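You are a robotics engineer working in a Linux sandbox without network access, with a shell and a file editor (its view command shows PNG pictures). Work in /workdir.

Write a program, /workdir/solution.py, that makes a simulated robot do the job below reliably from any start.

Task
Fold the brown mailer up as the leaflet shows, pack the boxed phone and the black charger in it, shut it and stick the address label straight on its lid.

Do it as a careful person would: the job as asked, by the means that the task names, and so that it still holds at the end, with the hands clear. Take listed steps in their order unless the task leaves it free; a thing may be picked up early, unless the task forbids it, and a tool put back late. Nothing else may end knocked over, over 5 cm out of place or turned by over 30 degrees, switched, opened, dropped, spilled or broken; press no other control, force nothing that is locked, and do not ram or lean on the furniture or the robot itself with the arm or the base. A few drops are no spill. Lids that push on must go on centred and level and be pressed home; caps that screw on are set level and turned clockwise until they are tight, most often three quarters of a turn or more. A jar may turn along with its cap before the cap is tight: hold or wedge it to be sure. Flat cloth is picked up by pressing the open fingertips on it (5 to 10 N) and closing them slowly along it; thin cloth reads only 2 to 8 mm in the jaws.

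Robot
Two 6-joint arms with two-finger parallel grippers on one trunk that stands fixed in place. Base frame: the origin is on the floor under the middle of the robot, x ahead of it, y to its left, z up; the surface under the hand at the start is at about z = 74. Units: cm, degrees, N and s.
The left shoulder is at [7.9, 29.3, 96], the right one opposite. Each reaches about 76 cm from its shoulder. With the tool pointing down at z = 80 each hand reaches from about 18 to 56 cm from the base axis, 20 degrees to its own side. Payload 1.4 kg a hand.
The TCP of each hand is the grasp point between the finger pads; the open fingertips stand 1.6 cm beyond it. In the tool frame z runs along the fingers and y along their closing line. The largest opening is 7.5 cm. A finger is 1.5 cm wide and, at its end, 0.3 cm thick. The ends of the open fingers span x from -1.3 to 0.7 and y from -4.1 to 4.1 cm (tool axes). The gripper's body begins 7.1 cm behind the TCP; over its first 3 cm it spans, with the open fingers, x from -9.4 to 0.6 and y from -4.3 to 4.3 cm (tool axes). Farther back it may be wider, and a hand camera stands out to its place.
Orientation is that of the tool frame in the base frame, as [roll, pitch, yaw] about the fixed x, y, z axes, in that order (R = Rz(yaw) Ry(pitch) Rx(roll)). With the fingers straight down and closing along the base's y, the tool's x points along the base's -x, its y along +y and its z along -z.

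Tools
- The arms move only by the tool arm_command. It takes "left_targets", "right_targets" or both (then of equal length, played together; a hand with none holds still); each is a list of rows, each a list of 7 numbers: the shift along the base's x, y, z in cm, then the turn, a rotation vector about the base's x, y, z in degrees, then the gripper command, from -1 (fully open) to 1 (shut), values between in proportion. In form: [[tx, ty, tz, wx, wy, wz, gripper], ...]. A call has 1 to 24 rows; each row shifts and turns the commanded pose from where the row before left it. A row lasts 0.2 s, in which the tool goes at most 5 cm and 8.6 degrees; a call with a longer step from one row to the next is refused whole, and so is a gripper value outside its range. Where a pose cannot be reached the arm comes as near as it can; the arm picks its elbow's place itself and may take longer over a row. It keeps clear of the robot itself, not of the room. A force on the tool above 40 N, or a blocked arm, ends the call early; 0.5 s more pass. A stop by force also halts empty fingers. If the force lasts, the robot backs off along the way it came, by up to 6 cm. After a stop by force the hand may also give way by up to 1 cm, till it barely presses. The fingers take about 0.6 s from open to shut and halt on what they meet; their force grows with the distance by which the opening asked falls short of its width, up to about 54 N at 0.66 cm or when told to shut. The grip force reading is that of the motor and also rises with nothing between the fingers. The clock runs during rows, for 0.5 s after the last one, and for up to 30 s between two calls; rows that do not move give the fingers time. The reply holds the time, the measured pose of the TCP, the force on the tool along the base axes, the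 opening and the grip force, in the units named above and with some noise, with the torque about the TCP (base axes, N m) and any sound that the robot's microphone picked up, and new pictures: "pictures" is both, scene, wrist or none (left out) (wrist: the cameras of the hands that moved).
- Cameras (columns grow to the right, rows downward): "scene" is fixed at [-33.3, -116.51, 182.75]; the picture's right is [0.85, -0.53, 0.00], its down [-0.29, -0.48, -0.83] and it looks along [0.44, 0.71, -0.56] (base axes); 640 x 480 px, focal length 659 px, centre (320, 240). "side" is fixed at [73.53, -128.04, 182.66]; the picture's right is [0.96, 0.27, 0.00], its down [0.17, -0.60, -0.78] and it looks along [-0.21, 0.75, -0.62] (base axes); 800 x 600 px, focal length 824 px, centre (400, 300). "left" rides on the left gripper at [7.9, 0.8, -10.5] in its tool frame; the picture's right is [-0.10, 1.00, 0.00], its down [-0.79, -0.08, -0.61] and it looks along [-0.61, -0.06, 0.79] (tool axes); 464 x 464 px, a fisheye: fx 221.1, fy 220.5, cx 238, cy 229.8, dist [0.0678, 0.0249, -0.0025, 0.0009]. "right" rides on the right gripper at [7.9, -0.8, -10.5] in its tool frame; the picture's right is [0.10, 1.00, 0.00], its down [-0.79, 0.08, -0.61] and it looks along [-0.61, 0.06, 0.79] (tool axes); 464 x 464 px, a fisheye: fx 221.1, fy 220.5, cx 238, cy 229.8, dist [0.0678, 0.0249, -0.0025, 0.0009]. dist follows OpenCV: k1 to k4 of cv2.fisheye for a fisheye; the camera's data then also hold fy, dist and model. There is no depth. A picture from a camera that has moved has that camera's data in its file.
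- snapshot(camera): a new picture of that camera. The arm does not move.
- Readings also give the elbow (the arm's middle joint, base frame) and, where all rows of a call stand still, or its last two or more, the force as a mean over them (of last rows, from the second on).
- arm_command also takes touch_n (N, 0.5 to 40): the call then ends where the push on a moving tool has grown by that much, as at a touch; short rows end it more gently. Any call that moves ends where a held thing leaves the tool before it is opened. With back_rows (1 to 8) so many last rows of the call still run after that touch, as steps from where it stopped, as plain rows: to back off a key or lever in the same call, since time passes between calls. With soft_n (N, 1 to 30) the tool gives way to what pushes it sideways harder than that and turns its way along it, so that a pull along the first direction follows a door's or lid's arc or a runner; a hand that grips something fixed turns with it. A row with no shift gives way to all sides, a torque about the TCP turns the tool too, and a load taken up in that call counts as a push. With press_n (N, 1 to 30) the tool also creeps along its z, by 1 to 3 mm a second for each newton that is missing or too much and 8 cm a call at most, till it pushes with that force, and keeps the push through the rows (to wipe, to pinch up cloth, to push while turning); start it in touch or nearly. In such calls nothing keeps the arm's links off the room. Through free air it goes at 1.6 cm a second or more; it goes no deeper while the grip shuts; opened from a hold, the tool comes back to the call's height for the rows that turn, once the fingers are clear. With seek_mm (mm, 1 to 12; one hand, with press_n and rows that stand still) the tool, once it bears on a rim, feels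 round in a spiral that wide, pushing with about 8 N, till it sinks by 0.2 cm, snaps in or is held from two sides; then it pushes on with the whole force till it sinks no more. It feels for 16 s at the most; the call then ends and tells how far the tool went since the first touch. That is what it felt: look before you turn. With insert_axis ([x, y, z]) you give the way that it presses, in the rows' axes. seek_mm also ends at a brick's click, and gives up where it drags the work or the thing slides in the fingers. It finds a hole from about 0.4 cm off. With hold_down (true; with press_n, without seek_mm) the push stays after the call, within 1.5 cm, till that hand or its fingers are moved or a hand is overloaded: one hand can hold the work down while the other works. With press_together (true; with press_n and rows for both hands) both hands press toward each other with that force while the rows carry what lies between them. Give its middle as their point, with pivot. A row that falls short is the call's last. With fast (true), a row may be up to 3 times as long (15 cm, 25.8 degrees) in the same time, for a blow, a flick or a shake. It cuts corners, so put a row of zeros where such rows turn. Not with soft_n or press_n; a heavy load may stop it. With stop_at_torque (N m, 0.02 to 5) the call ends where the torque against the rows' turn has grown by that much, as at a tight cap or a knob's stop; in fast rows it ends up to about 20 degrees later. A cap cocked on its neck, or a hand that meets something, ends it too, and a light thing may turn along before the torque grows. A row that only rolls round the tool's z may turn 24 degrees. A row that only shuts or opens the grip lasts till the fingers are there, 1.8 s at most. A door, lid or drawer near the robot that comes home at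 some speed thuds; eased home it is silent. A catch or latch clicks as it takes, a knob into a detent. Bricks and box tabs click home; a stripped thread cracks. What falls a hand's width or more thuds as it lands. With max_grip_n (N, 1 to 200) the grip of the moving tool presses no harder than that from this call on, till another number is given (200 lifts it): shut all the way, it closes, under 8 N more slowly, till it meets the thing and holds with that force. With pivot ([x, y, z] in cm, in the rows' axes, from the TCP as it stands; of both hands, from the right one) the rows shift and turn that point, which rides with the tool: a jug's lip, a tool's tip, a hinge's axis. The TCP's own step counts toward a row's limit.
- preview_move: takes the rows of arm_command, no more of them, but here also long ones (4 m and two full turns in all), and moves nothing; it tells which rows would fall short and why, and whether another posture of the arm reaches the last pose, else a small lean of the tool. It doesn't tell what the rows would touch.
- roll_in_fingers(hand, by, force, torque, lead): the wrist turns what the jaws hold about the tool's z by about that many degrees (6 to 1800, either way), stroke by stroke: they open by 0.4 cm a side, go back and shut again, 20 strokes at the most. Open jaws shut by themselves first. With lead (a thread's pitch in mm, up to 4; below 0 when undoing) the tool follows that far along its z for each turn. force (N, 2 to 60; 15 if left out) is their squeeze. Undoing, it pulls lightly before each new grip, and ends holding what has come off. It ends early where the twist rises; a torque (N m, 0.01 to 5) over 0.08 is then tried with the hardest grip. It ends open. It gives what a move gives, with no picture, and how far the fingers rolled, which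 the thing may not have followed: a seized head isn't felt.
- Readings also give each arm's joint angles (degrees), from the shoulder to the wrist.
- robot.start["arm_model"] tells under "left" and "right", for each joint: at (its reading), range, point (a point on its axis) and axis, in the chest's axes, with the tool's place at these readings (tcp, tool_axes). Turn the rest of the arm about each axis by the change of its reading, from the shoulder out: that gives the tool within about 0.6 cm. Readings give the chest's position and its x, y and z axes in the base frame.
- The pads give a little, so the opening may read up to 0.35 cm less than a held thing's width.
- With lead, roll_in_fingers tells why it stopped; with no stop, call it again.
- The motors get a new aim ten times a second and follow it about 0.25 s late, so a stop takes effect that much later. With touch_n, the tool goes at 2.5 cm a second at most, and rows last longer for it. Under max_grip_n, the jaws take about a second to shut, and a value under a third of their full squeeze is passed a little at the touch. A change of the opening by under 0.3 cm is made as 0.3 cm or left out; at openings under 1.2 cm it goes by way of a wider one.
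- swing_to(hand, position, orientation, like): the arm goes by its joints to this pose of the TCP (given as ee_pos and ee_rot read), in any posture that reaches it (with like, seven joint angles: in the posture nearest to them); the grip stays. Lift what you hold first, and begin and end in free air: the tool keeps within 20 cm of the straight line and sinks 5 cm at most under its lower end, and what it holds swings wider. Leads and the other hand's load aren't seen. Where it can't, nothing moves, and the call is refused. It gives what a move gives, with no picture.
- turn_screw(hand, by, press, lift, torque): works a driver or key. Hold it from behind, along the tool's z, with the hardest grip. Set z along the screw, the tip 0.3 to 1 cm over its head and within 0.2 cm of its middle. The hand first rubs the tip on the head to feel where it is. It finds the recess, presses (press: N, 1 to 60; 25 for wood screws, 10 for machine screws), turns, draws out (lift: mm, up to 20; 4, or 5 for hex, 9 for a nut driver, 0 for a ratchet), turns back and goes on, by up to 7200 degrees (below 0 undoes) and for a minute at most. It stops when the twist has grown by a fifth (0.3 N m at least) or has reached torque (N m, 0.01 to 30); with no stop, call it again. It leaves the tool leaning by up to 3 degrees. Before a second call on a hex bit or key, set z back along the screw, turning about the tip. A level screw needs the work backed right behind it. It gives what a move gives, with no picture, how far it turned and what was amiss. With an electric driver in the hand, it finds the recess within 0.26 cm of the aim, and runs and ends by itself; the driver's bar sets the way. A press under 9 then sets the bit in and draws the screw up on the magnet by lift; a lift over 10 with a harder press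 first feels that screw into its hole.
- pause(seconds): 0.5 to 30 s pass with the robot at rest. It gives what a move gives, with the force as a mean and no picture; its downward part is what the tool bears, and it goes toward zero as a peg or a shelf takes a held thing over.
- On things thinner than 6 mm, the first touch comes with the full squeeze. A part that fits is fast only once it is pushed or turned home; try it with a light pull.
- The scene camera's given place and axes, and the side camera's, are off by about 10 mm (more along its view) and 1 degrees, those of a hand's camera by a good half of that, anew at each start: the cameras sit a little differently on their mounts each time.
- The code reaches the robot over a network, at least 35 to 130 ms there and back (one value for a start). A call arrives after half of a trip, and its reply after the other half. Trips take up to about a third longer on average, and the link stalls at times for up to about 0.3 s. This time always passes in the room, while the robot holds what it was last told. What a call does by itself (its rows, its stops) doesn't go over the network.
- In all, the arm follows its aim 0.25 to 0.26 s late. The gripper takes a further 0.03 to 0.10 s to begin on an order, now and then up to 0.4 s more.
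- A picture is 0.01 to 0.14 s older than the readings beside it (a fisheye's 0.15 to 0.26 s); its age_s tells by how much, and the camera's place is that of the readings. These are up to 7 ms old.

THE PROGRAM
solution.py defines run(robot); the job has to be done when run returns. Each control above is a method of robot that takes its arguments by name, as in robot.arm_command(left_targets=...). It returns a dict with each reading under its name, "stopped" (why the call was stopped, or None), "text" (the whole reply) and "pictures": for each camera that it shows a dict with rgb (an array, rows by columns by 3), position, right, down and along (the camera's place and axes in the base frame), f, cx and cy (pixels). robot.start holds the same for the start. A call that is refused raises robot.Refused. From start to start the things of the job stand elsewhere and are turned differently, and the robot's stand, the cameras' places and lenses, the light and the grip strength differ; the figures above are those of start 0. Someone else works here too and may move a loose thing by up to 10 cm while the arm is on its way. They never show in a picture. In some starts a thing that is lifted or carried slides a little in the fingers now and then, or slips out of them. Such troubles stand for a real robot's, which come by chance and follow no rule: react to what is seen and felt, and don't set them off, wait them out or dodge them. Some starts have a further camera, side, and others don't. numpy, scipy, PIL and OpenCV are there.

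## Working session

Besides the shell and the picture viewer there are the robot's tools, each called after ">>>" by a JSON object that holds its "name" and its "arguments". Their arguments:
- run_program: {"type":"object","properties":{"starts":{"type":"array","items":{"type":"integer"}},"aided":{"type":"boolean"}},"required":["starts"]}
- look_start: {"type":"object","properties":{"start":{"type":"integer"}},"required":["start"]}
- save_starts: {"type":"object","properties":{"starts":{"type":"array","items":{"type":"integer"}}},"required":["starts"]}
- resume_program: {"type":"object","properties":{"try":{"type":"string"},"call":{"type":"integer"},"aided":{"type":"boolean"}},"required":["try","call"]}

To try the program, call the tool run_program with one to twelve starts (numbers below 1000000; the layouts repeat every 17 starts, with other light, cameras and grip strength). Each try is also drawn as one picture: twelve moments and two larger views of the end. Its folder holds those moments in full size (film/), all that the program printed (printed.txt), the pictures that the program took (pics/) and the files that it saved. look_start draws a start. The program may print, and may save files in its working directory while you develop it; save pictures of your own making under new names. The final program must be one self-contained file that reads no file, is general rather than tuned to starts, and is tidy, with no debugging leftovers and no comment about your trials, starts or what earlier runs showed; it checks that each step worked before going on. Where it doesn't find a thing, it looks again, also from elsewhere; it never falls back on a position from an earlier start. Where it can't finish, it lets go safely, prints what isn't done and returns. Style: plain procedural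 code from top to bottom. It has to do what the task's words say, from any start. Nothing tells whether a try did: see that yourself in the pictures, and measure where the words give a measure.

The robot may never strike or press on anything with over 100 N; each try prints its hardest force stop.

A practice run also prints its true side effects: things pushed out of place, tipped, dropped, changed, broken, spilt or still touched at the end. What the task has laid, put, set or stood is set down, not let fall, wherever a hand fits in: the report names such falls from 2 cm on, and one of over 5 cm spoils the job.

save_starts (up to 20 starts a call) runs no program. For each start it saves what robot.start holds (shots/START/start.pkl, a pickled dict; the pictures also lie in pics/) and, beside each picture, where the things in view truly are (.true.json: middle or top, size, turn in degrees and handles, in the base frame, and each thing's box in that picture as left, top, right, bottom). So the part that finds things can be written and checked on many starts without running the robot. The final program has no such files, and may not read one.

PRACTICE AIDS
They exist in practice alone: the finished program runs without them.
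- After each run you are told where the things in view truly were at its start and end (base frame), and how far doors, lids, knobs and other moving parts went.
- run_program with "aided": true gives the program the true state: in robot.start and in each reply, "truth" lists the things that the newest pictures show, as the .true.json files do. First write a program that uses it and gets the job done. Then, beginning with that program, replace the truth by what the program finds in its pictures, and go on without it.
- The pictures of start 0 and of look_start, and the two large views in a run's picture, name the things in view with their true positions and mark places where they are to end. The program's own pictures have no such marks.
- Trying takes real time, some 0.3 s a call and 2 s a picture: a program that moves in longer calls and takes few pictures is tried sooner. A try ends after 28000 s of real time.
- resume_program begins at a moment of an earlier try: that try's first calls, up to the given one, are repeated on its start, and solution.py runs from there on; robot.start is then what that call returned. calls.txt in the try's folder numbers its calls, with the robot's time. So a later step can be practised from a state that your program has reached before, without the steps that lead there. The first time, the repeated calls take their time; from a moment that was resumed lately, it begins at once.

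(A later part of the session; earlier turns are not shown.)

```bash
cd /workdir; cat src/p1_math.py src/p2_arm.py src/p5_survey.py
```

```text
import re
from functools import partial
from itertools import product
from types import SimpleNamespace

import cv2
import numpy as np

HANDS = ('left', 'right')
SIDE = {'left': 1, 'right': -1}
OTHER = {'left': 'right', 'right': 'left'}
TABLE = 74.0
UP = np.array([0., 0., 1.])

S = SimpleNamespace()


# ---------------------------------------------------------------- rotations

def vec(*values):
    return np.array(values, float)


def unit(v):
    return v / (np.linalg.norm(v, axis=-1, keepdims=True) + 1e-12)


def cos_sin(degrees):
    return np.cos(np.radians(degrees)), np.sin(np.radians(degrees))


def rot(w):
    """The matrix of a rotation vector in degrees."""
    return cv2.Rodrigues(np.radians(np.asarray(w, float)))[0]


def rotvec(R):
    return np.degrees(cv2.Rodrigues(np.ascontiguousarray(R))[0].ravel())


def rot_x(a):
    return rot((a, 0, 0))


def rot_y(a):
    return rot((0, a, 0))


def rot_z(a):
    return rot((0, 0, a))


def heading(R):
    return float(np.degrees(np.arctan2(R[1, 0], R[0, 0])))


def wrapped(angle, period=360):
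    return (angle + period / 2) % period - period / 2


def tool_axes(along, camera_side):
    """The tool's frame from the way its fingers point and the side its camera is on."""
    z = unit(vec(*along))
    x = unit(vec(*camera_side) - z * (z @ camera_side))
    return np.array([x, np.cross(z, x), z]).T


class Trouble(Exception):
    """A step did not go as planned."""
from p1_math import *


# ---------------------------------------------------------------- the arms

JOINTS = [0, 1, 3, 4, 5, 6]
STIFFNESS = vec(72, 70, 80, 12, 10.5, 10.5)  # N m per radian
TIP = 1.6
OPEN = 7.5
STAND = vec(15.1, 86)  # the front and the top of the robot's stand
GRIPPER = np.array([(x, side * y, z, radius) for side in (1, -1) for x, y, z, radius in (
    (0.3, 4.1, -0.4, 1.7), (9.1, 0, -12.5, 1.9), (-7.6, 3.3, -7, 4.1), (-0.5, 5.1, -6, 2.5), (-3.4, 0, -13.4, 3.5),
    (-2.8, 0, -17.9, 4), (-8, 0, -11.8, 2.4))])  # the balls that the robot keeps off itself, in the tool's frame


def set_up(robot):
    start = robot.start
    S.robot, S.reading, S.heard, S.holder, S.carried, S.locked = robot, start, '', None, None, set()
    S.arm, S.error, S.command, S.things, S.astray = {}, {}, {}, {}, dict.fromkeys(HANDS, False)
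    for hand in HANDS:
        model, chest = start['arm_model'][hand], vec(*start['chest position'])
        u, _, vt = np.linalg.svd(np.array(model['tool_axes']).T)
        S.arm[hand] = SimpleNamespace(
            zero=np.array(model['at'])[JOINTS], limits=(np.array(model['range'])[JOINTS] + (1, -1)).T,
            points=np.array(model['point'])[JOINTS] + chest, axes=unit(np.array(model['axis'])[JOINTS]),
            tcp=chest + model['tcp'], R=u @ vt)
        S.error[hand] = np.zeros(15)  # joint offsets, shift of the shoulder, shift and turn of the camera
        S.command[hand] = (*read_pose(hand), read_opening(hand))


def read_pose(hand):
    roll, pitch, yaw = S.reading[hand + '_ee_rot']
    return vec(*S.reading[hand + '_ee_pos']), rot_z(yaw) @ rot_y(pitch) @ rot_x(roll)


def read_joints(hand):
    return np.array(S.reading[hand + '_joint angles'], float)[JOINTS]


def read_opening(hand):
    return float(np.clip(S.reading[hand + '_gripper_width'], 0, OPEN))


def forward(hand, q):
    """TCP, tool frame, joint places and joint axes at these joint angles."""
    arm = S.arm[hand]
    R, t, points, axes = np.eye(3), np.zeros(3), [], []
    for point, axis, angle in zip(arm.points, arm.axes, q - arm.zero):
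        points.append(R @ point + t)
        axes.append(R @ axis)
        R = R @ rot(axis * angle)
        t = points[-1] - R @ point
    return R @ arm.tcp + t, R @ arm.R, np.array(points), np.array(axes)


def inverse(hand, point, R, lever):
    """The joint readings that truly put the end of a lever in the tool's frame on a point. Where the
    joints cannot give the frame R as well, the tool leans. Also returns the misses in cm and degrees."""
    arm, offset, point = S.arm[hand], S.error[hand][:6], point - S.error[hand][6:9]
    q = arm.zero.copy()
    for weight in [15] * 20 + [3] * 15 + [1.5] * 10:
        tcp, frame, points, axes = forward(hand, q + offset)
        end, twist = tcp + frame @ lever, rotvec(R @ frame.T)
        miss = np.r_[point - end, weight * np.radians(twist)]
        if np.linalg.norm(miss) < 0.01:
            break
        J = np.r_[np.cross(axes, end - points).T, weight * axes.T]
        J[:, np.where(J.T @ miss > 0, q >= arm.limits[1], q <= arm.limits[0])] = 0
        step = np.degrees(np.linalg.solve(J.T @ J + 0.3 * np.eye(6), J.T @ miss))
        q = np.clip(q + step * 25 / max(25, abs(step).max()), *arm.limits)
    return q, np.linalg.norm(miss[:3]), np.linalg.norm(twist)


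def corrected(hand, q, p, R, error):
    """Where the tool truly is when it is read at (p, R)."""
    read, true = forward(hand, q), forward(hand, q + error[:6])
    return p + true[0] - read[0] + error[6:9], true[1] @ read[1].T @ R


def true_pose(hand):
    return corrected(hand, read_joints(hand), *read_pose(hand), S.error[hand])


def wound_up(hand, q, point, force):
    """The joint angles to ask for so that the soft arm stands at q and pushes on a point with a force."""
    _, _, points, axes = forward(hand, q + S.error[hand][:6])
    torque = np.cross(axes, point - points) @ force / 100
    return np.clip(q + np.degrees(torque / STIFFNESS), *S.arm[hand].limits)


def goal(hand, point, R, opening=0., finger=0., force=None, give=22):
    """The command that puts a fingertip (finger = 1 or -1 along the tool's y, 0 for between the two)
    on a point, pushing with `force`. The tool leans by up to `give` degrees if it must."""
    q, miss, lean = inverse(hand, point, R, vec(0, finger * opening / 2, TIP))
    if miss > 0.5 or lean > give:
        raise Trouble(f'the {hand} hand cannot reach {np.round(point)}')
    return *forward(hand, q if force is None else wound_up(hand, q, point, force))[:2], opening


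def bearing_on(hand, point, force):
    """The hand's command, changed so that what it holds pushes on a point with that much more force."""
    q, (p, R, opening) = read_joints(hand), S.command[hand]
    now, then = forward(hand, q), forward(hand, wound_up(hand, q, point, force))
    return p + then[0] - now[0], then[1] @ now[1].T @ R, opening


def shifted(command, shift, opening=None):
    return command[0] + shift, command[1], command[2] if opening is None else opening


def turned(command, pivot, turn):
    return pivot + rot(turn) @ (command[0] - pivot), rot(turn) @ command[1], command[2]


def stand_gap(command):
    """How far the gripper keeps from the robot's own stand."""
    centres = command[0] + GRIPPER[:, :3] @ command[1].T
    beyond = centres[:, ::2] - STAND
    return (np.linalg.norm(np.maximum(beyond, 0), axis=1) + np.minimum(beyond.max(1), 0) - GRIPPER[:, 3]).min()


def off_the_stand(command):
    for _ in range(20):
        if stand_gap(command) < 0.6:
            command = turned(command, command[0] + command[1][:, 2] * TIP, (0, 2, 0))
    return command


def toward(start, end, distance, angle):
    """The command that leaves `start` for `end` by at most so many cm and degrees."""
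    shift, twist = end[0] - start[0], rotvec(end[1] @ start[1].T)
    shift = unit(shift) * min(distance, np.linalg.norm(shift))
    twist = unit(twist) * min(angle, np.linalg.norm(twist))
    return start[0] + shift, rot(twist) @ start[1], end[2]


def apart(a, b):
    return vec(np.linalg.norm(b[0] - a[0]), np.linalg.norm(rotvec(b[1] @ a[1].T)))


def rows_along(start, way, speed, turn):
    """Commands at most `speed` cm and `turn` degrees apart that lead through a list of commands."""
    rows = []
    for a, b in zip([start] + way, way):
        count = max(1, int(np.ceil(max(apart(a, b) / (speed, turn)))))
        rows += [off_the_stand(toward(a, b, *apart(a, b) * k / count)) for k in range(1, count + 1)]
    return rows


def play(ways, options):
    """Sends one call's rows, keeps track of the commanded poses and returns how many rows ran."""
    sent, targets = {hand: [S.command[hand]] for hand in ways}, {}
    for hand, rows in sent.items():
        for wanted in ways[hand]:
            rows.append(toward(rows[-1], wanted, 4.95, 8.55))
        targets[hand + '_targets'] = [
            [*map(float, b[0] - a[0]), *map(float, rotvec(b[1] @ a[1].T)), float(1 - 2 * b[2] / OPEN)]
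            for a, b in zip(rows, rows[1:])]
    S.reading = S.robot.arm_command(**targets, **options)
    S.heard += S.reading.get('heard') or ''
    stopped = S.reading['stopped']
    short = {key.split()[0]: text for key, text in S.reading.items() if 'out of reach' in key}
    ended = re.search(r'row (\d+)', stopped or ''.join(short.values()))
    for hand, rows in sent.items():
        ran = min(int(ended[1]), len(rows) - 1) if ended else len(rows) - 1
        lack = re.search(r'short by ([\d.]+) cm and ([\d.]+)', short.get(hand, ''))
        S.command[hand] = toward(rows[ran], rows[ran - 1], float(lack[1]), float(lack[2]))[:2] + rows[ran][2:] if lack else rows[ran]
        S.astray[hand] |= hand in short
    for hand in HANDS if stopped else ():
        S.command[hand], S.astray[hand] = (*read_pose(hand), S.command[hand][2]), True
    if stopped and 'left the tool' not in stopped:
        raise Trouble(stopped)
    return ran


def move(ways, speed=3., turn=8., rest=0, **options):
    """Leads each hand through its list of commands; `rest` rows at the end stand still."""
    ways = {hand: rows_along(S.command[hand], way, speed, turn) for hand, way in ways.items()}
    count = max(map(len, ways.values())) + rest
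    ways = {hand: way + way[-1:] * (count - len(way)) for hand, way in ways.items()}
    done = 0
    while done < count:
        done += play({hand: way[done:done + 24] for hand, way in ways.items()}, options)
    for hand, way in ways.items():
        if S.astray[hand] and not S.reading['stopped'] and apart(S.command[hand], way[-1])[0] > 3:
            raise Trouble(f'the {hand} hand did not get to its place')


def travel(ways, **options):
    """A quick move that ends in free air, where what the hand sags is made up for from then on."""
    move(ways, speed=4.8, turn=8.2, rest=2, **options)
    for hand in ways:
        command, reading = S.command[hand], (*read_pose(hand), S.command[hand][2])
        lag = apart(command, reading)
        if lag[0] > 3 and not S.astray[hand]:
            raise Trouble(f'the {hand} hand is held up')
        S.command[hand] = toward(command, reading, *lag * (1 if S.astray[hand] else 0.3))
        S.astray[hand] = False


def go(hand, *way, **options):
    move({hand: list(way)}, **options)


def grip(hand, opening, **options):
    go(hand, shifted(S.command[hand], 0, opening), rest=3, **options)
from p4_calib import *


# ---------------------------------------------------------------- poses
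# Poses are written for the left hand in the mailer's frame and mirrored for the right hand.

FRONT, BACK, OUT, IN = (-1, 0, 0), (1, 0, 0), (0, 1, 0), (0, -1, 0)
ROOM = lying(0, 0, 0)


def lean(forward=0., inward=0.):
    """The way the fingers point when they lean from straight down."""
    return vec(np.tan(np.radians(forward)), -np.tan(np.radians(inward)), -1)


def mirrored(hand, frame=None):
    frame = frame or S.mailer
    return vec(*frame.origin[:2], TABLE), rot_z(heading(frame.axes)) * (1, SIDE[hand], 1)


def aim(hand, point, along, camera=FRONT, opening=0., finger=None, force=None, frame=None):
    """The command that puts a fingertip, the one toward `finger` if given, on a point."""
    origin, axes = mirrored(hand, frame)
    R = tool_axes(axes @ along, axes @ camera)
    sign = 0 if finger is None else np.sign(R[:, 1] @ axes @ finger)
    return goal(hand, origin + axes @ point, R, opening, sign, None if force is None else axes @ force)


def fingertip(hand, finger=None):
    origin, axes = mirrored(hand)
    p, R = true_pose(hand)
    sign = 0 if finger is None else np.sign(R[:, 1] @ axes @ finger)
    return (p + R @ vec(0, sign * read_opening(hand) / 2, TIP) - origin) @ axes


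def above(command, height):
    return shifted(command, UP * height)


def rise(*hands, height=14.):
    """Eases off whatever the hands push on and takes the fingertips straight up to a height."""
    here = {hand: (*read_pose(hand), S.command[hand][2]) for hand in hands}
    move({hand: [pose, above(pose, max(height - fingertip(hand)[2], 0))] for hand, pose in here.items()})


def holds(hand):
    return S.holder == hand and read_opening(hand) > 0.08


def let_go(hand):
    """Eases off, opens the jaws if there is card in them and draws them back."""
    go(hand, (*read_pose(hand), S.command[hand][2]), speed=1.5)
    if 0.08 < read_opening(hand) < 4:
        grip(hand, 4)
    go(hand, shifted(S.command[hand], UP * 2 - S.command[hand][1][:, 2] * 7))
    S.holder = None if S.holder == hand else S.holder


def press(spots, newtons):
    """Each hand comes down with shut jaws on its spot (point, way of the fingers) and stays pressing."""
    ways = {hand: [aim(hand, *spot, force=-UP * push) for push in (0, min(4, newtons), newtons)]
            for hand, spot in spots.items()}
    travel({hand: [above(way[0], 12), above(way[0], 3)] for hand, way in ways.items()})
    move(ways, speed=0.8, rest=1)


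# ---------------------------------------------------------------- the survey

OUTLOOKS = (((34, 17, 23), lean(8, 6)), ((42, 31, 24), lean(22, 0)), ((36, 31, 20), lean(12, 0)))
POSTURES = (((44, 12, 14), lean(15, 10), FRONT), ((46, 10, 12), lean(35, 0), FRONT),
            ((30, 10, 12), lean(-10, 15), FRONT), ((35, 14, 12), lean(0, 0), (-0.5, -0.8, 0)),
            ((33, 15, 14), lean(0, 20), (-0.6, 0.8, 0)), ((38, 6, 11), lean(20, 28), OUT),
            ((36, 14, 13), lean(10, 50), OUT), ((28, 6, 10), lean(15, 28), OUT))


def park(*hands):
    travel({hand: [aim(hand, *OUTLOOKS[-1], frame=ROOM)] for hand in hands})


def survey():
    """Calibrates both arms and maps the bench."""
    S.mailer, S.sightings, S.places, S.things = lying(36, 0, 0), [], [], {}
    pictures = {hand: [] for hand in HANDS}
    for opening in (OPEN, 0):
        travel({hand: [aim(hand, *OUTLOOKS[0], opening=opening, frame=ROOM)] * 3 for hand in HANDS})
        for hand in HANDS:
            pictures[hand].append(photograph(hand))
    S.mount = {hand: fit_mount(pictures[hand]) for hand in HANDS}
    views = []
    for hand in HANDS:
        S.error[hand][9:] = S.mount[hand][0]
    for outlook in OUTLOOKS:
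        travel({hand: [aim(hand, *outlook, frame=ROOM)] for hand in HANDS})
        for hand in HANDS:
            views.append(photograph(hand))
            sight_blank(views[-1])
    for hand in HANDS:
        for posture in POSTURES:
            travel({hand: [aim(hand, *posture, frame=ROOM)]})
            views.append(photograph(hand))
            sight_blank(views[-1])
        park(hand)
    if min(sum(sighting.hand == hand for sighting in S.sightings) for hand in HANDS) < 3:
        raise Trouble('the flat mailer was not found')
    for view in views:
        view.position, view.axes = camera_pose(view, S.error[view.hand])
    wide = views[:2 * len(OUTLOOKS)]
    S.wood = np.max([from_above(view, abs(view.tones[..., 1]) < 0.25, 0, 1.) for view in wide], 0) > 0.5
    S.mat = np.max([from_above(view, view.tones[..., 2] < -0.45, 0, 1.) for view in wide], 0) > 0.5
    for name, batch in product(SIZE, (wide, views[len(wide):])):
        if name not in S.things:
            best = max((find(name, view) for view in batch), key=lambda thing: thing.score)
            if best.score > SURE[name]:
                S.things[name] = best


def things_found():
    return len(S.things) == len(SIZE)
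```

```bash
cd /workdir; cat src/p6_handle.py src/p9_main.py
```

```text
from p5_survey import *


# ---------------------------------------------------------------- looking at the mailer

LOOKOUT = ((-3, 17, 19), lean(8, 6))
POSE_SLACK = vec(1.5, 1.5, 0.1, 0.3, 0.3, 5)


def moved(mailer, shift=(0, 0), turn=0., **folds):
    new = lying(*mailer.origin[:2] + shift, heading(mailer.axes) + turn)
    new.folds = {**mailer.folds, **folds}
    return new


def fold_score(views, mailer):
    score = 0
    for view in views:
        panel, points, halves, _ = placed_edges(mailer.origin, mailer.axes, mailer.folds, view.position)
        _, offsets, strength, weight = edge_marks(view, points, halves, 4)
        score += weight @ (support(offsets, strength, 1.5) - CHANCE)
    return score


def locate(views, guesses, unsure):
    """The mailer's pose and folds in these views; the folds named in `unsure` are sought over a range."""
    def fit(guess, reach):
        bent = {name for name, angle in guess.folds.items() if abs(angle) > 3} - S.locked | set(unsure)
        bent |= {'back'} if 'base' in bent else set()
        return fit_mailer(views, guess, POSE_SLACK, VIEW_SLACK, dict.fromkeys(sorted(bent), 6), reach)

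    def refold(best, cameras):
        for name, (low, high) in unsure.items():
            tries = [SimpleNamespace(**{**vars(best), 'folds': {**best.folds, name: angle}})
                     for angle in np.arange(low, high + 1, 4.)]
            best = max(tries + [best], key=lambda guess: fold_score(cameras, guess))
        return fit(best, 8)

    found = []
    for span, turns in ((1.5, (0,)), (4.5, (-8, 0, 8)), (10.5, (-12, 0, 12))):
        offsets = np.arange(-span, span + 1, 3)
        for guess in guesses:
            starts = [guess] + [moved(guess, (x, y), turn) for x in offsets for y in offsets for turn in turns]
            found.append(refold(*max((fit(start, 16) for start in starts), key=lambda result: result[0].score))[0])
        best = max(found, key=lambda result: result.score)
        if best.match > 0.55:
            break
    return best


def look(outcomes=(), unsure=None):
    """Takes the free hands to their lookouts and finds the mailer anew. Each of the outcomes gives folds
    that may have changed. With its back wall creased, the blank rests on that or on its base."""
    guesses = [moved(S.mailer, **folds) for folds in (*outcomes, {})]
    for guess in list(guesses):
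        base, back = guess.folds.get('base', 0), guess.folds.get('back', 0)
        if back > 60 and not S.locked and not holds('left'):
            base, back = 43, 0
        if 8 < base + back < 60:
            guesses += [moved(guess, base=tipped, back=base + back - tipped)
                        for tipped in np.linspace(0, base + back, 2 + int(base + back) // 20) if abs(tipped - guess.folds.get('base', 0)) > 4]
    hands = [hand for hand in HANDS if not holds(hand)]
    square = lying(np.clip(S.mailer.origin[0], 32, 41), S.mailer.origin[1], 0)
    rise(*hands)
    for shift in (0, (-3, 3, 3), (3, 2, 2)):
        travel({hand: [aim(hand, vec(*LOOKOUT[0]) + shift, LOOKOUT[1], frame=square)] for hand in hands})
        S.views = [photograph(hand) for hand in hands]
        found = locate(S.views, guesses, unsure or {})
        if found.match > 0.45:
            S.mailer = found
            return found.folds
    raise Trouble('the mailer was not found')


# ---------------------------------------------------------------- the phone and the charger

PACKING_TILTS = (10, 16, 22)


def spot(name, hand):
    """Looks for a loose thing from above its last place, and from all round that if need be."""
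    for shift in ((0, 0), (0, 12), (0, -12), (10, 0), (-10, 6)):
        x, y = np.clip(S.things[name].origin[:2] * (1, SIDE[hand]) + shift - (4, 0), (30, 14), (52, 40))
        travel({hand: [aim(hand, (x, y, 20), lean(max(10, 1.15 * x - 30), 0), frame=ROOM)]})
        thing = find(name, photograph(hand))
        if thing.score > SURE[name]:
            S.things[name] = thing
            return thing
    raise Trouble(f'the {name} was not found')


def grasp_pose(thing, grasp, opening, give=10):
    """The right hand's fingertips on the table on both sides of a thing."""
    turn, tilt, along = grasp
    axes = rot_z(heading(thing.axes) + turn)
    point = vec(*thing.origin[:2], TABLE + 0.25 + 0.7 * cos_sin(tilt)[1]) + axes[:, 0] * along
    return goal('right', point, axes @ tool_axes(lean(tilt, 0), FRONT), opening, give=give)


def find_grasp(name, tilts, alongs=(0,), gaps=(1,)):
    """(turn, tilt, shift along the thing) of the most upright grasp that the right arm can take.
    A gap to the stand below zero lets the hand lean away from that."""
    thing = S.things[name]
    turns = sorted((0, 180), key=lambda turn: abs(wrapped(heading(thing.axes) + turn - 20)))
    for gap, along, tilt, turn in product(gaps, alongs, tilts, turns):
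        try:
            pose = grasp_pose(thing, (turn, tilt, along), OPEN, give=1)
            grasp_pose(thing, (turn, tilt - 4, along), OPEN, give=1)
        except Trouble:
            continue
        if stand_gap(pose) > gap:
            return turn, tilt, along
    return None


def holding(name):
    return abs(read_opening('right') - SIZE[name][1]) < 0.7


def pick(name, *choices):
    """Grips the phone or the charger across its width and lifts it a little; returns the grasp."""
    thing = spot(name, 'right')
    for _ in range(4):
        grasp = find_grasp(name, *choices)
        if grasp is None:
            raise Trouble(f'the {name} lies out of reach')
        pose = grasp_pose(thing, grasp, OPEN)
        travel({'right': [shifted(pose, -pose[1][:, 2] * 4 + UP * 7)]})
        seen = find(name, photograph('right'))
        S.things[name] = seen if seen.score > SURE[name] else spot(name, 'right')
        change = np.linalg.norm(S.things[name].origin - thing.origin)
        twist = wrapped(heading(S.things[name].axes) - heading(thing.axes), 180)
        thing = S.things[name] = lying(*S.things[name].origin[:2], heading(thing.axes) + twist)
        if change < 1.5 and abs(twist) < 8 and seen.score > SURE[name]:
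            break
    pose = grasp_pose(thing, grasp, OPEN)
    travel({'right': [above(pose, 4)]})
    go('right', pose, speed=1.5, rest=1)
    grip('right', 0, max_grip_n=200)
    S.carried = name, thing, grasp
    go('right', shifted(pose, UP * 3, 0), speed=1.5)
    if not holding(name):
        raise Trouble(f'the {name} is not in the fingers')
    return grasp


def carry(*poses, height=4.):
    """Takes the right hand's load over poses on the bench, just high enough to clear what lies there."""
    go('right', above(S.command['right'], max(height - fingertip('right')[2], 0)), speed=1.5, rest=2)
    sag = S.command['right'][0][2] - read_pose('right')[0][2]
    go('right', *[above(pose, height + sag) for pose in poses], rest=1)


def put_down(name, place, grasp, height=4.):
    pose = grasp_pose(place, grasp, 0)
    carry(pose, height=height)
    go('right', above(pose, 3), rest=1)
    if not holding(name):
        raise Trouble(f'the {name} slipped from the fingers')
    go('right', pose, speed=1., rest=2)
    S.things[name], S.carried = place, None
    grip('right', OPEN)
    rise('right')


def area(thing, size, margin):
    local = (table_grid(0, 1.) - thing.origin) @ thing.axes
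    return (abs(local[..., :2]) < size[:2] / 2 + margin).all(-1)


def best_cell(blocked, stencil, cost):
    """The (x, y) at which a stencil covers the least that is blocked, for the least cost."""
    covered = cv2.filter2D(blocked.astype(np.float32), -1, stencil.astype(np.float32))
    grid = table_grid(0, 1.)
    return grid[np.unravel_index((covered + cost(grid[..., 0], grid[..., 1])).argmin(), covered.shape)][:2]


def set_aside(name):
    """Lays the phone or the charger where it is easy to take and clear of the work."""
    other, = {'phone', 'charger'} - {name}
    blocked = (S.zone | area(S.things[other], SIZE[other], 2.5) | ~(S.free | S.mat)) + 0.03 * S.mat
    stencil = (abs(np.stack(np.mgrid[-9:10, -9:10], -1)) <= SIZE[name][:2] / 2 + 1.5).all(-1)
    _, tilt, along = pick(name, (12, 6, 18, 0, 24, -6, 30, -12, 36, 42, 48), (0, -SIZE[name][0] / 5), (1, -0.5, -1.8))
    x, y = best_cell(blocked, stencil, lambda x, y: 0.01 * np.hypot(x - 44, y + 30) + np.max(
        [x - 48 - 0.4 * min(tilt, 12), 34 - x, abs(y + 32) - 14, 0 * x], 0) ** 2)
    put_down(name, lying(x, y, 0), (0, tilt, along))


# ---------------------------------------------------------------- making room

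def blank_area(mailer, margin):
    inside = panel_at((table_grid(0, 1.) - mailer.origin) @ mailer.axes) >= 0
    return cv2.dilate(inside.astype(np.uint8), disc(margin)) > 0


def slide_way(start, end):
    """Poses that lead the blank to its place, keeping away from what stands left of and behind it."""
    poses = np.array([[*start.origin[:2], heading(start.axes)], [*end.origin[:2], heading(end.axes)]])
    corner = vec(*poses[:, :2].min(0), poses[1, 2])
    return [lying(*pose) for pose in np.r_[np.linspace(poses[0], corner, 5), np.linspace(corner, poses[1], 3)[1:]]]


def beside_ear(hand):
    """The patch of the bench over which a hand works on its back ear."""
    return moved(S.mailer, (S.mailer.axes @ (8, 16 * SIDE[hand], 0))[:2])


def ear_trouble(hand):
    """How ill a back ear lies for its arm: too far, too near or by the feeder. The right one is preferred."""
    place = beside_ear(hand).origin[:2]
    reach, room = (np.linalg.norm(place - point[:2]) for point in (S.arm[hand].points[0], S.things['label'].origin))
    return max(reach - 48, 0) + max(32 - place[0], 0) + 3 * max(18 - room, 0) + SIDE[hand]


def plan_room():
    """Chooses where to fold, near the best reach of both arms: one place for the flat blank and one
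    for the box once its lid is up."""
    S.free = cv2.morphologyEx(S.wood.astype(np.uint8), cv2.MORPH_OPEN, disc(2)) > 0
    for name in ('phone', 'charger'):
        S.free |= area(S.things[name], SIZE[name], 3.5) & ~S.mat
    S.free &= ~area(S.things['label'], SIZE['label'], 0.5)
    cells = np.stack(np.mgrid[-32:33, -32:33], -1)
    u, v = cells[..., 0], cells[..., 1]
    S.side_place = lying(*best_cell(~S.free, (abs(u) < 8) & (abs(v - 1) < 26), lambda x, y: (
        0.3 * (x - 38) ** 2 + 0.02 * y ** 2 + 9 * np.maximum(np.maximum(abs(x - 39) - 3, abs(y + 4) - 7), 0))), 0)
    blank = cv2.dilate((panel_at(cells) >= 0).astype(np.uint8), disc(1)) * (u > -9) * (u < 28)
    S.place = lying(*best_cell(~S.free, blank | ((abs(u - 10) < 7) & (v > 0) & (v < 22)), lambda x, y: (
        0.05 * (x - 37) ** 2 + 0.05 * (y - S.side_place.origin[1]) ** 2
        + 9 * np.maximum(np.maximum(abs(x - 37.5) - 4.5, abs(y + 4) - 7), 0))), 0)
    S.first = min(HANDS, key=ear_trouble)
    S.zone = blank_area(S.place, 3) | area(S.side_place, vec(14, 54), 0) | area(beside_ear(S.first), vec(10, 8), 0)
    for pose in slide_way(S.mailer, S.place):
        S.zone |= blank_area(pose, 2)


def in_the_way(name):
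    return (area(S.things[name], SIZE[name], 0.5) & S.zone).any() or not find_grasp(name, PACKING_TILTS)
from p8b_label import *


# ---------------------------------------------------------------- the job

def make_room():
    plan_room()
    for name in ('charger', 'phone'):
        if in_the_way(name):
            set_aside(name)


def room_made():
    rise(*HANDS)
    for name in ('charger', 'phone'):
        spot(name, 'right')
    look()
    return not (in_the_way('charger') or in_the_way('phone'))


def for_each(text, act, check, things=HANDS):
    return [(text.format(thing), partial(act, thing), partial(check, thing)) for thing in things]


STEPS = [
    ('find the things', survey, things_found),
    ('make room', make_room, room_made),
    ('fold a back ear', lambda: fold_back_ear(S.first), lambda: back_ear_stands(S.first)),
    ('slide the blank to its place', lambda: slide_blank(S.first), blank_in_place),
    ('fold the other back ear', lambda: fold_back_ear(OTHER[S.first]), lambda: back_ear_stands(OTHER[S.first])),
    ('crease the back wall', crease_back_wall, back_wall_creased),
    ('lift the front wall', lift_front_wall, front_wall_lifted),
    ('fold the front wall', fold_front_wall, front_wall_stands),
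    *for_each('fold the {} front ear', fold_front_ear, front_ear_stands),
    *for_each('roll the {} side in', fold_side, side_locked, ('right', 'left')),
    *for_each('pack the {}', pack, packed, ('phone', 'charger')),
    *for_each('fold the {} wing', fold_wing, wing_stands),
    ('fold the flap', fold_flap, flap_folded),
    ('tuck the flap in', tuck_flap, flap_tucked),
    ('shut the lid', shut_lid, lid_shut),
    ('turn the box', turn_box, box_turned),
    ('take the label', take_label, label_taken),
    ('lay the label on the lid', lay_label, label_on_lid),
    ('press the label on straight', press_label, label_straight),
]


def back_off():
    """Puts back what is being carried and frees the hands, but for one that holds the box."""
    if S.carried and holding(S.carried[0]):
        put_down(*S.carried, height=11)
    S.carried = None
    for hand in sorted(HANDS, key=read_opening, reverse=True):
        if not holds(hand):
            let_go(hand)


def withdraw():
    rise(*HANDS)
    park(*HANDS)


def attempt(name, action):
    """What an action returns, or False if it runs into trouble."""
    try:
        return action()
    except (Trouble, S.robot.Refused) as trouble:
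        print(f'Trouble trying to {name}: {trouble}')
        return False


def carry_out(name, act, check):
    for _ in range(4):
        if attempt(name, act) is False:
            attempt('back off', back_off)
        if attempt(name, check):
            return True
    return False


def run(robot):
    set_up(robot)
    for index, step in enumerate(STEPS):
        if not carry_out(*step):
            print('Not done:', '; '.join(name for name, _, _ in STEPS[index:]))
            S.holder = None
            attempt('let go', back_off)
            break
    else:
        print('The mailer is packed, shut and labelled.')
    attempt('take the hands away', withdraw)
```

```bash
cd /workdir; cat src/p7_fold.py
```

```text
from p6_handle import *


# ---------------------------------------------------------------- folding the box
# A crease springs back to about half of the furthest that it has been bent, so what has to stay
# up by itself is first folded flat.

SIDE_U, SIDE_LEAN = -0.7, 26


def fold(name):
    return S.mailer.folds.get(name, 0)


def fold_back_ear(hand):
    """Lifts the flat ear's edge by the friction of a finger's pad, then pushes the ear over and flat."""
    def pose(out, height, tilt, force=None):
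        return aim(hand, (7.8, EAR_V + out, height), lean(12, tilt), opening=5, finger=OUT, force=force)

    origin, axes = mirrored(OTHER[hand])
    reach = np.linalg.norm((origin + axes @ (8, 6, 0) - S.arm[OTHER[hand]].points[0])[:2])
    press({OTHER[hand]: ((8, 6, CARD), lean(np.clip(1.6 * (reach - 41), 15, 38), 10))}, 12)
    travel({hand: [above(pose(6.5, 0, 15), 10), above(pose(6.5, 0, 15), 3)]})
    if fold(hand + ' back ear') < 12:
        go(hand, pose(6.5, 0, 15), pose(6.5, 0, 15, (0, 0, -4)), speed=1, rest=1)
        go(hand, pose(5.07, 0, 15, (0, -2, -4)), pose(5.07, 0, 15, (0, -8, -3)), speed=1, rest=1)
        flick = []
        for angle in (14, 28, 42, 55):
            c, s = cos_sin(angle)
            flick.append(pose(5.07 * c, 5.07 * s + 0.7, 15 - 0.4 * angle, (0, -8 * c, -5.6 * s)))
        go(hand, *flick, speed=4.9, turn=8.5)
        go(hand, pose(7, 5, 25), pose(6.3, 1, 25))
    way = [pose(6.3, 0.3, 25), pose(4.2, 0.5, 25), pose(3.3, 1.2, 25, (0, -2, 0))]
    for angle in range(40, 161, 20):
        c, s = cos_sin(angle)
        way.append(pose(3.6 * c, 3.6 * s + CARD, 25 - 0.06 * angle, (0, -1.5 * s, 1.5 * c)))
    go(hand, *way, pose(-3.6, 0.6, 15, (0, 0, -8)), speed=1.5, rest=1)
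    go(hand, pose(-3.6, 0.9, 15), pose(-1, 6, 15), pose(2, 9, 15))


def back_ear_stands(hand):
    name = hand + ' back ear'
    return 72 < look([{name: 90}], {name: (0, 120)})[name] < 115


def back_ear_pose(hand, angle, tilt, opening=0., push=0.):
    """Jaws round the standing back ear, when the back wall is at this angle."""
    c, s = cos_sin(angle)
    point = (DEPTH + 3.3 * c - 2.9 * s, EAR_V, CARD / 2 + 3.3 * s + 2.9 * c)
    return aim(hand, point, lean(tilt, 0), opening=opening, force=-UP * push)


def take_back_ear(hand, angle, tilt):
    travel({hand: [above(back_ear_pose(hand, angle, tilt + 8, 4.5), 7)]})
    go(hand, back_ear_pose(hand, angle, tilt, 4.5), rest=1)
    grip(hand, 0, max_grip_n=200)
    if read_opening(hand) < 0.08:
        raise Trouble(f'the {hand} back ear is not in the fingers')


def slide_blank(hand):
    """Takes the blank by a standing ear and slides it to its place."""
    park(OTHER[hand])
    take_back_ear(hand, fold('back'), 14)
    way = []
    for pose in slide_way(S.mailer, S.place):
        S.mailer = moved(pose, **S.mailer.folds)
        way.append(back_ear_pose(hand, fold('back'), 14, push=0.5))
    go(hand, *way, speed=1.5, turn=3, rest=2)
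    let_go(hand)


def out_of_place(distance, angle):
    return np.linalg.norm(S.mailer.origin - S.place.origin) > distance or abs(heading(S.mailer.axes)) > angle


def blank_in_place():
    look()
    return not out_of_place(2, 5)


def keep_in_place():
    if out_of_place(3.5, 9):
        slide_blank('right')
        look()


def turn_back_wall(hand, angles, upright, push=3.):
    """Turns the back wall by the ear in the jaws; the fingers point straight down at the angle `upright`."""
    go(hand, *[back_ear_pose(hand, angle, angle - upright, push=push) for angle in angles], rest=2)


def crease_back_wall():
    """Bends the back wall for good, so that the lid's weight can tip the front of the blank up."""
    keep_in_place()
    start = fold('back')
    take_back_ear('right', start, 1)
    turn_back_wall('right', np.linspace(start, start + 54 - fold('base'), 9), start - 1)
    turn_back_wall('right', start + vec(45, 36, 27, 19), start - 1, 1)
    let_go('right')


def back_wall_creased():
    folds = look([{'base': 0, 'back': 19}], {'base': (0, 32), 'back': (0, 32)})
    return folds['base'] + folds['back'] > 12


def push_front_wall(end):
    """The left hand's near finger pushes the front wall round its crease, as hard as that takes."""
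    def pose(angle, force=None):
        c, s = cos_sin(angle)
        point = (-DEPTH - 4.6 * c - 0.3 * s, 3.5, 0.45 + 4.6 * s - 0.3 * c)
        return aim('left', point, lean(24 * ramp(angle, 178, 30), 28), OUT, OPEN - 1.5 * ramp(angle, 60, 110), FRONT, force)

    angle, push = -99, 2.
    for _ in range(24):
        u, _, z = fingertip('left', FRONT)
        before, angle = angle, np.degrees(np.arctan2(z - 0.45, -DEPTH - u)) + 4
        if angle > end - 4 or push == 12 and angle < before + 1:
            break
        push = np.clip(push + 0.2 * (14 - angle + before), 2, 12)
        c, s = cos_sin(angle)
        go('left', pose(min(angle + 14, end), (push * s, 0, push * c)), speed=1.2)
    if end > 150:
        go('left', pose(178, (0, 0, -11)), speed=1, rest=1)
    go('left', *[pose(back) for back in np.arange(min(angle, 170), 0.57 * end - 30, -15)], speed=2)
    go('left', shifted(S.command['left'], S.mailer.axes[:, 0] * -1.5 - S.command['left'][1][:, 2] * 4))


def lift_front_wall():
    """Pressing the creased back wall down tips the front up. A finger goes under the front wall and
    keeps it up while the base is pressed down again."""
    def under(distance, depth, tilt, push=0.):
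        c, s = cos_sin(tipped)
        point = (DEPTH - distance * c - depth * s, 3.5, max(distance * s - depth * c, 0.6))
        return aim('left', point, lean(tilt, 28), OUT, OPEN, FRONT, vec(push, 0, push))

    def on_base(angle, push=0.):
        c, s = cos_sin(angle)
        return aim('right', (DEPTH - 7.6 * c, 0.5, CARD + 7.6 * s), lean(5, 28), force=-UP * push)

    keep_in_place()
    tipped = fold('base') + fold('back')
    press({'right': ((8.5, 0.5, CARD), lean(8, 24))}, 4)
    travel({'left': [above(under(18.6, 1.8, 7), 9), under(18.6, 1.8, 7)]})
    go('left', under(16.5, 2.4, 18), under(14.3, 2.6, 28), speed=1, rest=1)
    rise('right', height=7)
    travel({'right': [above(on_base(tipped), 5), above(on_base(tipped), 1.5)]})
    for share, push, backing in ((0.8, 1, 0), (0.5, 4, 1.5), (0.2, 7, 3), (0, 13, 4)):
        move({'right': [on_base(tipped * share, push)], 'left': [under(14.3, 2.6, 28, backing)]}, speed=0.6)
    push_front_wall(95)


def front_wall_lifted():
    return look([{'front': 40}], {'front': (0, 70)})['front'] > 24


def fold_front_wall():
    keep_in_place()
    press({'right': ((2.8, 0.5, CARD), lean(5, 28))}, 14)
    c, s = cos_sin(fold('front'))
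    outside = aim('left', (-DEPTH - 6.5 * c - 1.8, 3.5, 4.6 * s - 0.8), lean(12, 28), OUT, OPEN, FRONT)
    travel({'left': [above(outside, 9), outside]})
    push_front_wall(170)


def front_wall_stands():
    ears = {hand + ' front ear': (-50, 10) for hand in HANDS}
    folds = look([{'front': 88, **dict.fromkeys(ears, -35)}, {'front': 40}], {'front': (0, 110), **ears})
    return 80 < folds['front'] < 110


def fold_front_ear(hand):
    """Turns the ear of the standing front wall inward in the jaws, then pinches it flat on the wall."""
    def gripped(angle, opening, jaws=None, radius=3.9):
        (c, s), (jaw_c, jaw_s) = cos_sin(angle), cos_sin(angle if jaws is None else jaws)
        point = vec(-DEPTH, EAR_V, CARD / 2) + wall @ (radius * s, radius * c, 3.4)
        return aim(hand, point, wall @ -UP, wall @ (-jaw_s, -jaw_c, 0), opening, (-jaw_c, jaw_s, 0))

    def swept(angle, opening, push=0.):
        c, s = cos_sin(angle)
        point = (-DEPTH + 3.3 * s - 0.9 * max(c, 0) - 0.2 * min(c, 0), EAR_V + 3.3 * c + 1.8 * s * s, 3.4)
        return aim(hand, point, lean(0, 22), OUT, opening, BACK, vec(c, -s, 0) * push)

    keep_in_place()
    wall = rot_y(fold('front') - 90)
    press({OTHER[hand]: ((-0.5, 13, CARD), lean(12, 8))}, 12)
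    if fold(hand + ' front ear') < 62:
        closing = [gripped(angle, opening, 35, 3.6) for angle, opening in zip(
            (-62, -45, -30, -15, 0, 8, 15, 25, 35), (OPEN, 7, 6, 5, 4, 3, 2, 1, 0.5))]
        clear = shifted(closing[0], closing[0][1][:, 0] * 1.8)
        travel({hand: [above(clear, 9), above(clear, 4)]})
        go(hand, clear, speed=1.5)
        go(hand, *closing, speed=1, rest=1, max_grip_n=25)
        go(hand, gripped(35, 0), rest=3)
        go(hand, *[gripped(angle, 0) for angle in range(50, 151, 10)], rest=1)
        go(hand, *[gripped(angle, 0) for angle in range(140, 89, -10)])
        go(hand, gripped(90, 3), gripped(90, 3), above(gripped(90, 3), 6), max_grip_n=200)
    go(hand, above(swept(60, 7), 7), swept(60, 7))
    closing = zip((80, 100, 120, 135, 150, 165), (7, 7, 6, 4.5, 3, 2))
    go(hand, *[swept(angle, opening, 1) for angle, opening in closing], speed=0.8, rest=1)
    go(hand, aim(hand, (0.15 - DEPTH, 6.2, 3.4), lean(0, 22), OUT), speed=0.5, rest=4, max_grip_n=200)
    go(hand, *[swept(angle, opening) for angle, opening in ((165, 2), (140, 4), (120, 6), (90, 7))], speed=1)
    go(hand, above(swept(80, 7), 7), speed=2)


def front_ear_stands(hand):
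    name = hand + ' front ear'
    return look([{name: 92}], {name: (-50, 110)})[name] > 80


def hold_back_wall_up():
    """Leaves the left hand holding the back wall by its ear. The right wrist starts the turn,
    and while both hands hold, they slide the box to where its sides have room."""
    start = fold('back')
    take_back_ear('right', start, -2)
    turn_back_wall('right', np.linspace(start, 50, 9), start + 2)
    take_back_ear('left', 50, 2)
    S.mailer = moved(S.side_place, **{**S.mailer.folds, 'base': 0, 'back': 50})
    move({'right': [back_ear_pose('right', 50, 48 - start, push=2)], 'left': [back_ear_pose('left', 50, 2, push=2)]},
         speed=1.2, turn=3, rest=1)
    let_go('right')
    turn_back_wall('left', np.linspace(50, 88, 7), 48)
    S.holder = 'left'


def trim_back_wall():
    """A side's rim goes over the back ear only while the back wall is a little short of upright."""
    for _ in range(4):
        folds = look([{'base': 0, 'back': 87}], {'back': (70, 100), 'lid': (-10, 6)})
        excess = folds['back'] + max(folds['lid'], 0) - 86.6
        if abs(excess) < 1.8:
            break
        origin, axes = mirrored('left')
        go('left', turned(S.command['left'], origin + axes[:, 0] * DEPTH, axes[:, 1] * excess), turn=2, rest=1)


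def square_front_wall():
    """Pushes the front wall in till its ears stand on the base, so that the sides' rims fit over them."""
    def pose(gap):
        return aim('right', (-DEPTH - gap, 5, 5), lean(-6, 28), OUT)

    travel({'right': [above(pose(4), 7), pose(4)]})
    go('right', pose(1.5), pose(-0.1), speed=0.8, rest=1)
    go('right', pose(3), above(pose(3), 6), speed=1.5)


def astride(hand, z, opening, v=9.5, push=0.):
    """Jaws round a side wall, clear of both the front wall and the lid."""
    return aim(hand, (SIDE_U, v, z), lean(SIDE_LEAN, 0), opening=opening, force=-UP * push)


def hold_wall(hand):
    if not holds(hand):
        travel({hand: [above(astride(hand, 3.6, 4), 7)]})
        go(hand, astride(hand, 3.6, 4), rest=1)
        grip(hand, 0, max_grip_n=200)
    go(hand, astride(hand, 3.6, 0, push=4), speed=1, rest=1)
    S.holder = hand


def side_pose(hand, v, z, tilt, opening, force=None):
    """The inner fingertip on a point over the middle of a side, the fingers leaning inward."""
    return aim(hand, (SIDE_U, v, z), lean(SIDE_LEAN / cos_sin(tilt)[0] ** 0.8, tilt), FRONT, opening, IN, force)


def raise_side(hand, rock, bearing):
    """The other hand rocks the box so that the fingertips get under the side, which they then push up
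    while the box is borne down again."""
    def pose(angle, radius, tilt, opening):
        c, s = cos_sin(angle)
        return side_pose(hand, WIDTH + radius * c, radius * s, tilt, opening, vec(0, -s, c))

    holder = OTHER[hand]
    origin, axes = mirrored(holder)
    v, z = vec(*cos_sin(rock - 2)) * (23.42 + WIDTH) - (WIDTH, 1.9)
    rise(hand)
    travel({hand: [side_pose(hand, v + 2.5, 16, 35, 0)]})
    level, height = bearing_on(holder, origin + axes @ (bearing, -WIDTH, 0), -UP * 4), fingertip(holder)[2]
    go(holder, turned(S.command[holder], origin + axes[:, 1] * WIDTH, axes[:, 0] * rock * SIDE[hand]), turn=4, rest=1)
    if fingertip(holder)[2] < height - 0.8:
        S.holder = None
        raise Trouble('the box slipped in the fingers')
    travel({hand: [side_pose(hand, v + 2.5, z, 35, 0)]})
    go(hand, side_pose(hand, v - 1.5, z, 35, 0), speed=1.2, rest=1)
    move({hand: [pose(angle, 11.3, 40, 0) for angle in np.linspace(5 + 2 * rock, 48, 4)], holder: [level]},
         speed=1.2, turn=4, rest=1)
    go(hand, pose(58, 11.3, 48, 3.5), pose(74, 10.9, 52, 6), speed=1.2)


def roll_side(hand, curled):
    """Rolls the side's outer half in over the ears while the outer finger backs the wall. The inner finger
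    first draws the narrow rim over, then rides up so that the tabs clear the base. A side that is
    curled from an earlier roll is first stood up by its wall alone."""
    def pose(angle, radius, tilt, push, pull=0.):
        c, s = cos_sin(angle)
        v, z = 9.5 + radius * c + 0.45 * s, 6.65 + radius * s - 0.45 * c
        opening = min(7, (10.2 - v) / cos_sin(tilt)[0] + 5 * ramp(angle, 150, 100))
        force = vec(0, -s, c) * push + vec(0, c, s) * pull
        return side_pose(hand, v, z, tilt, opening, force * (0.3 if curled else 1) + vec(0, -2.2 * curled, 0))

    S.heard = ''
    way = [pose(100, 4.3, 55, 2), pose(120, 4, 55, 3), pose(135, 3.8, 52, 3), pose(150, 3.8, 46, 3)]
    if curled:
        way = [side_pose(hand, 12, 9.6, 55, 7), side_pose(hand, 5.4, 10, 55, 7)]
        travel({hand: [above(way[0], 9), above(way[0], 2)]})
    go(hand, *way, pose(165, 4, 40, 3), pose(180, 4.5, 32, 3, 1), speed=1.2, rest=1)
    if np.linalg.norm(S.reading[hand + '_contact_force']) > 11:
        raise Trouble(f'the {hand} side does not roll over')
    go(hand, pose(195, 5.2, 22, 2, 1), pose(210, 5.7, 12, 1.5), pose(225, 5.7, 5, 1, -1), pose(240, 5.6, 0, 0, -2),
       speed=0.8, rest=1, max_grip_n=200)


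def clicked():
    return S.heard.count('click') > 1


def lock_side(hand):
    """Pinches the rolled wall flat, takes it anew with a lighter grip and pushes down: the inner finger
    drags the tabs into their slots."""
    for squeeze in (20, 26, 16, 20, 32):
        if read_opening(hand) > 1.15:
            go(hand, astride(hand, 1.3, 2.8, 8.7), astride(hand, 1.4, 1.9, 9.1), astride(hand, 1.7, 0),
               speed=0.2, rest=4, max_grip_n=200)
        if read_opening(hand) < 0.5:
            raise Trouble(f'the {hand} side is not in the fingers')
        if read_opening(hand) < 1.15 and not clicked():
            go(hand, astride(hand, 1.9, 1.3), rest=2)
            go(hand, astride(hand, 1.9, 0), rest=5, max_grip_n=squeeze)
            for push in (12, 19, 24, 28):
                if not clicked() and fingertip(hand)[2] > 0.8:
                    go(hand, astride(hand, 1.7, 0, push=push), speed=1, rest=1)
            go(hand, astride(hand, 1.7, 0), speed=1.5, rest=1)
        if clicked():
            break


def fold_side(hand):
    if hand == 'right':
        if not holds('left'):
            hold_back_wall_up()
        trim_back_wall()
        square_front_wall()
    else:
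        hold_wall('right')
    wall, liner = fold(hand + ' wall'), fold(hand + ' liner')
    if wall > 75 and liner > 85:
        travel({hand: [above(astride(hand, 3.6, 4), 7)]})
        go(hand, astride(hand, 3.6, 4), rest=1)
    elif wall > 30 and liner > 35:
        roll_side(hand, curled=True)
    else:
        raise_side(hand, *{'right': (9, 3.5), 'left': (20, 2)}[hand])
        roll_side(hand, curled=False)
    lock_side(hand)
    let_go(hand)


def side_locked(hand):
    """A side whose tabs are not in their slots springs back."""
    wall, rim, liner = (f'{hand} {part}' for part in ('wall', 'rim', 'liner'))
    locked = {wall: 90, rim: 82, liner: 98, 'front': 88, 'back': 88, hand + ' front ear': 90, hand + ' back ear': 90}
    outcomes = [locked, {wall: 50, rim: 45, liner: 60}, {wall: 40, rim: 4, liner: 4}]
    if look(outcomes, {wall: (0, 95)})[wall] < 75 or not clicked():
        return False
    S.mailer = moved(S.mailer, **locked)
    S.locked |= {name for name in locked if hand in name}
    let_go(OTHER[hand])
    return True
```

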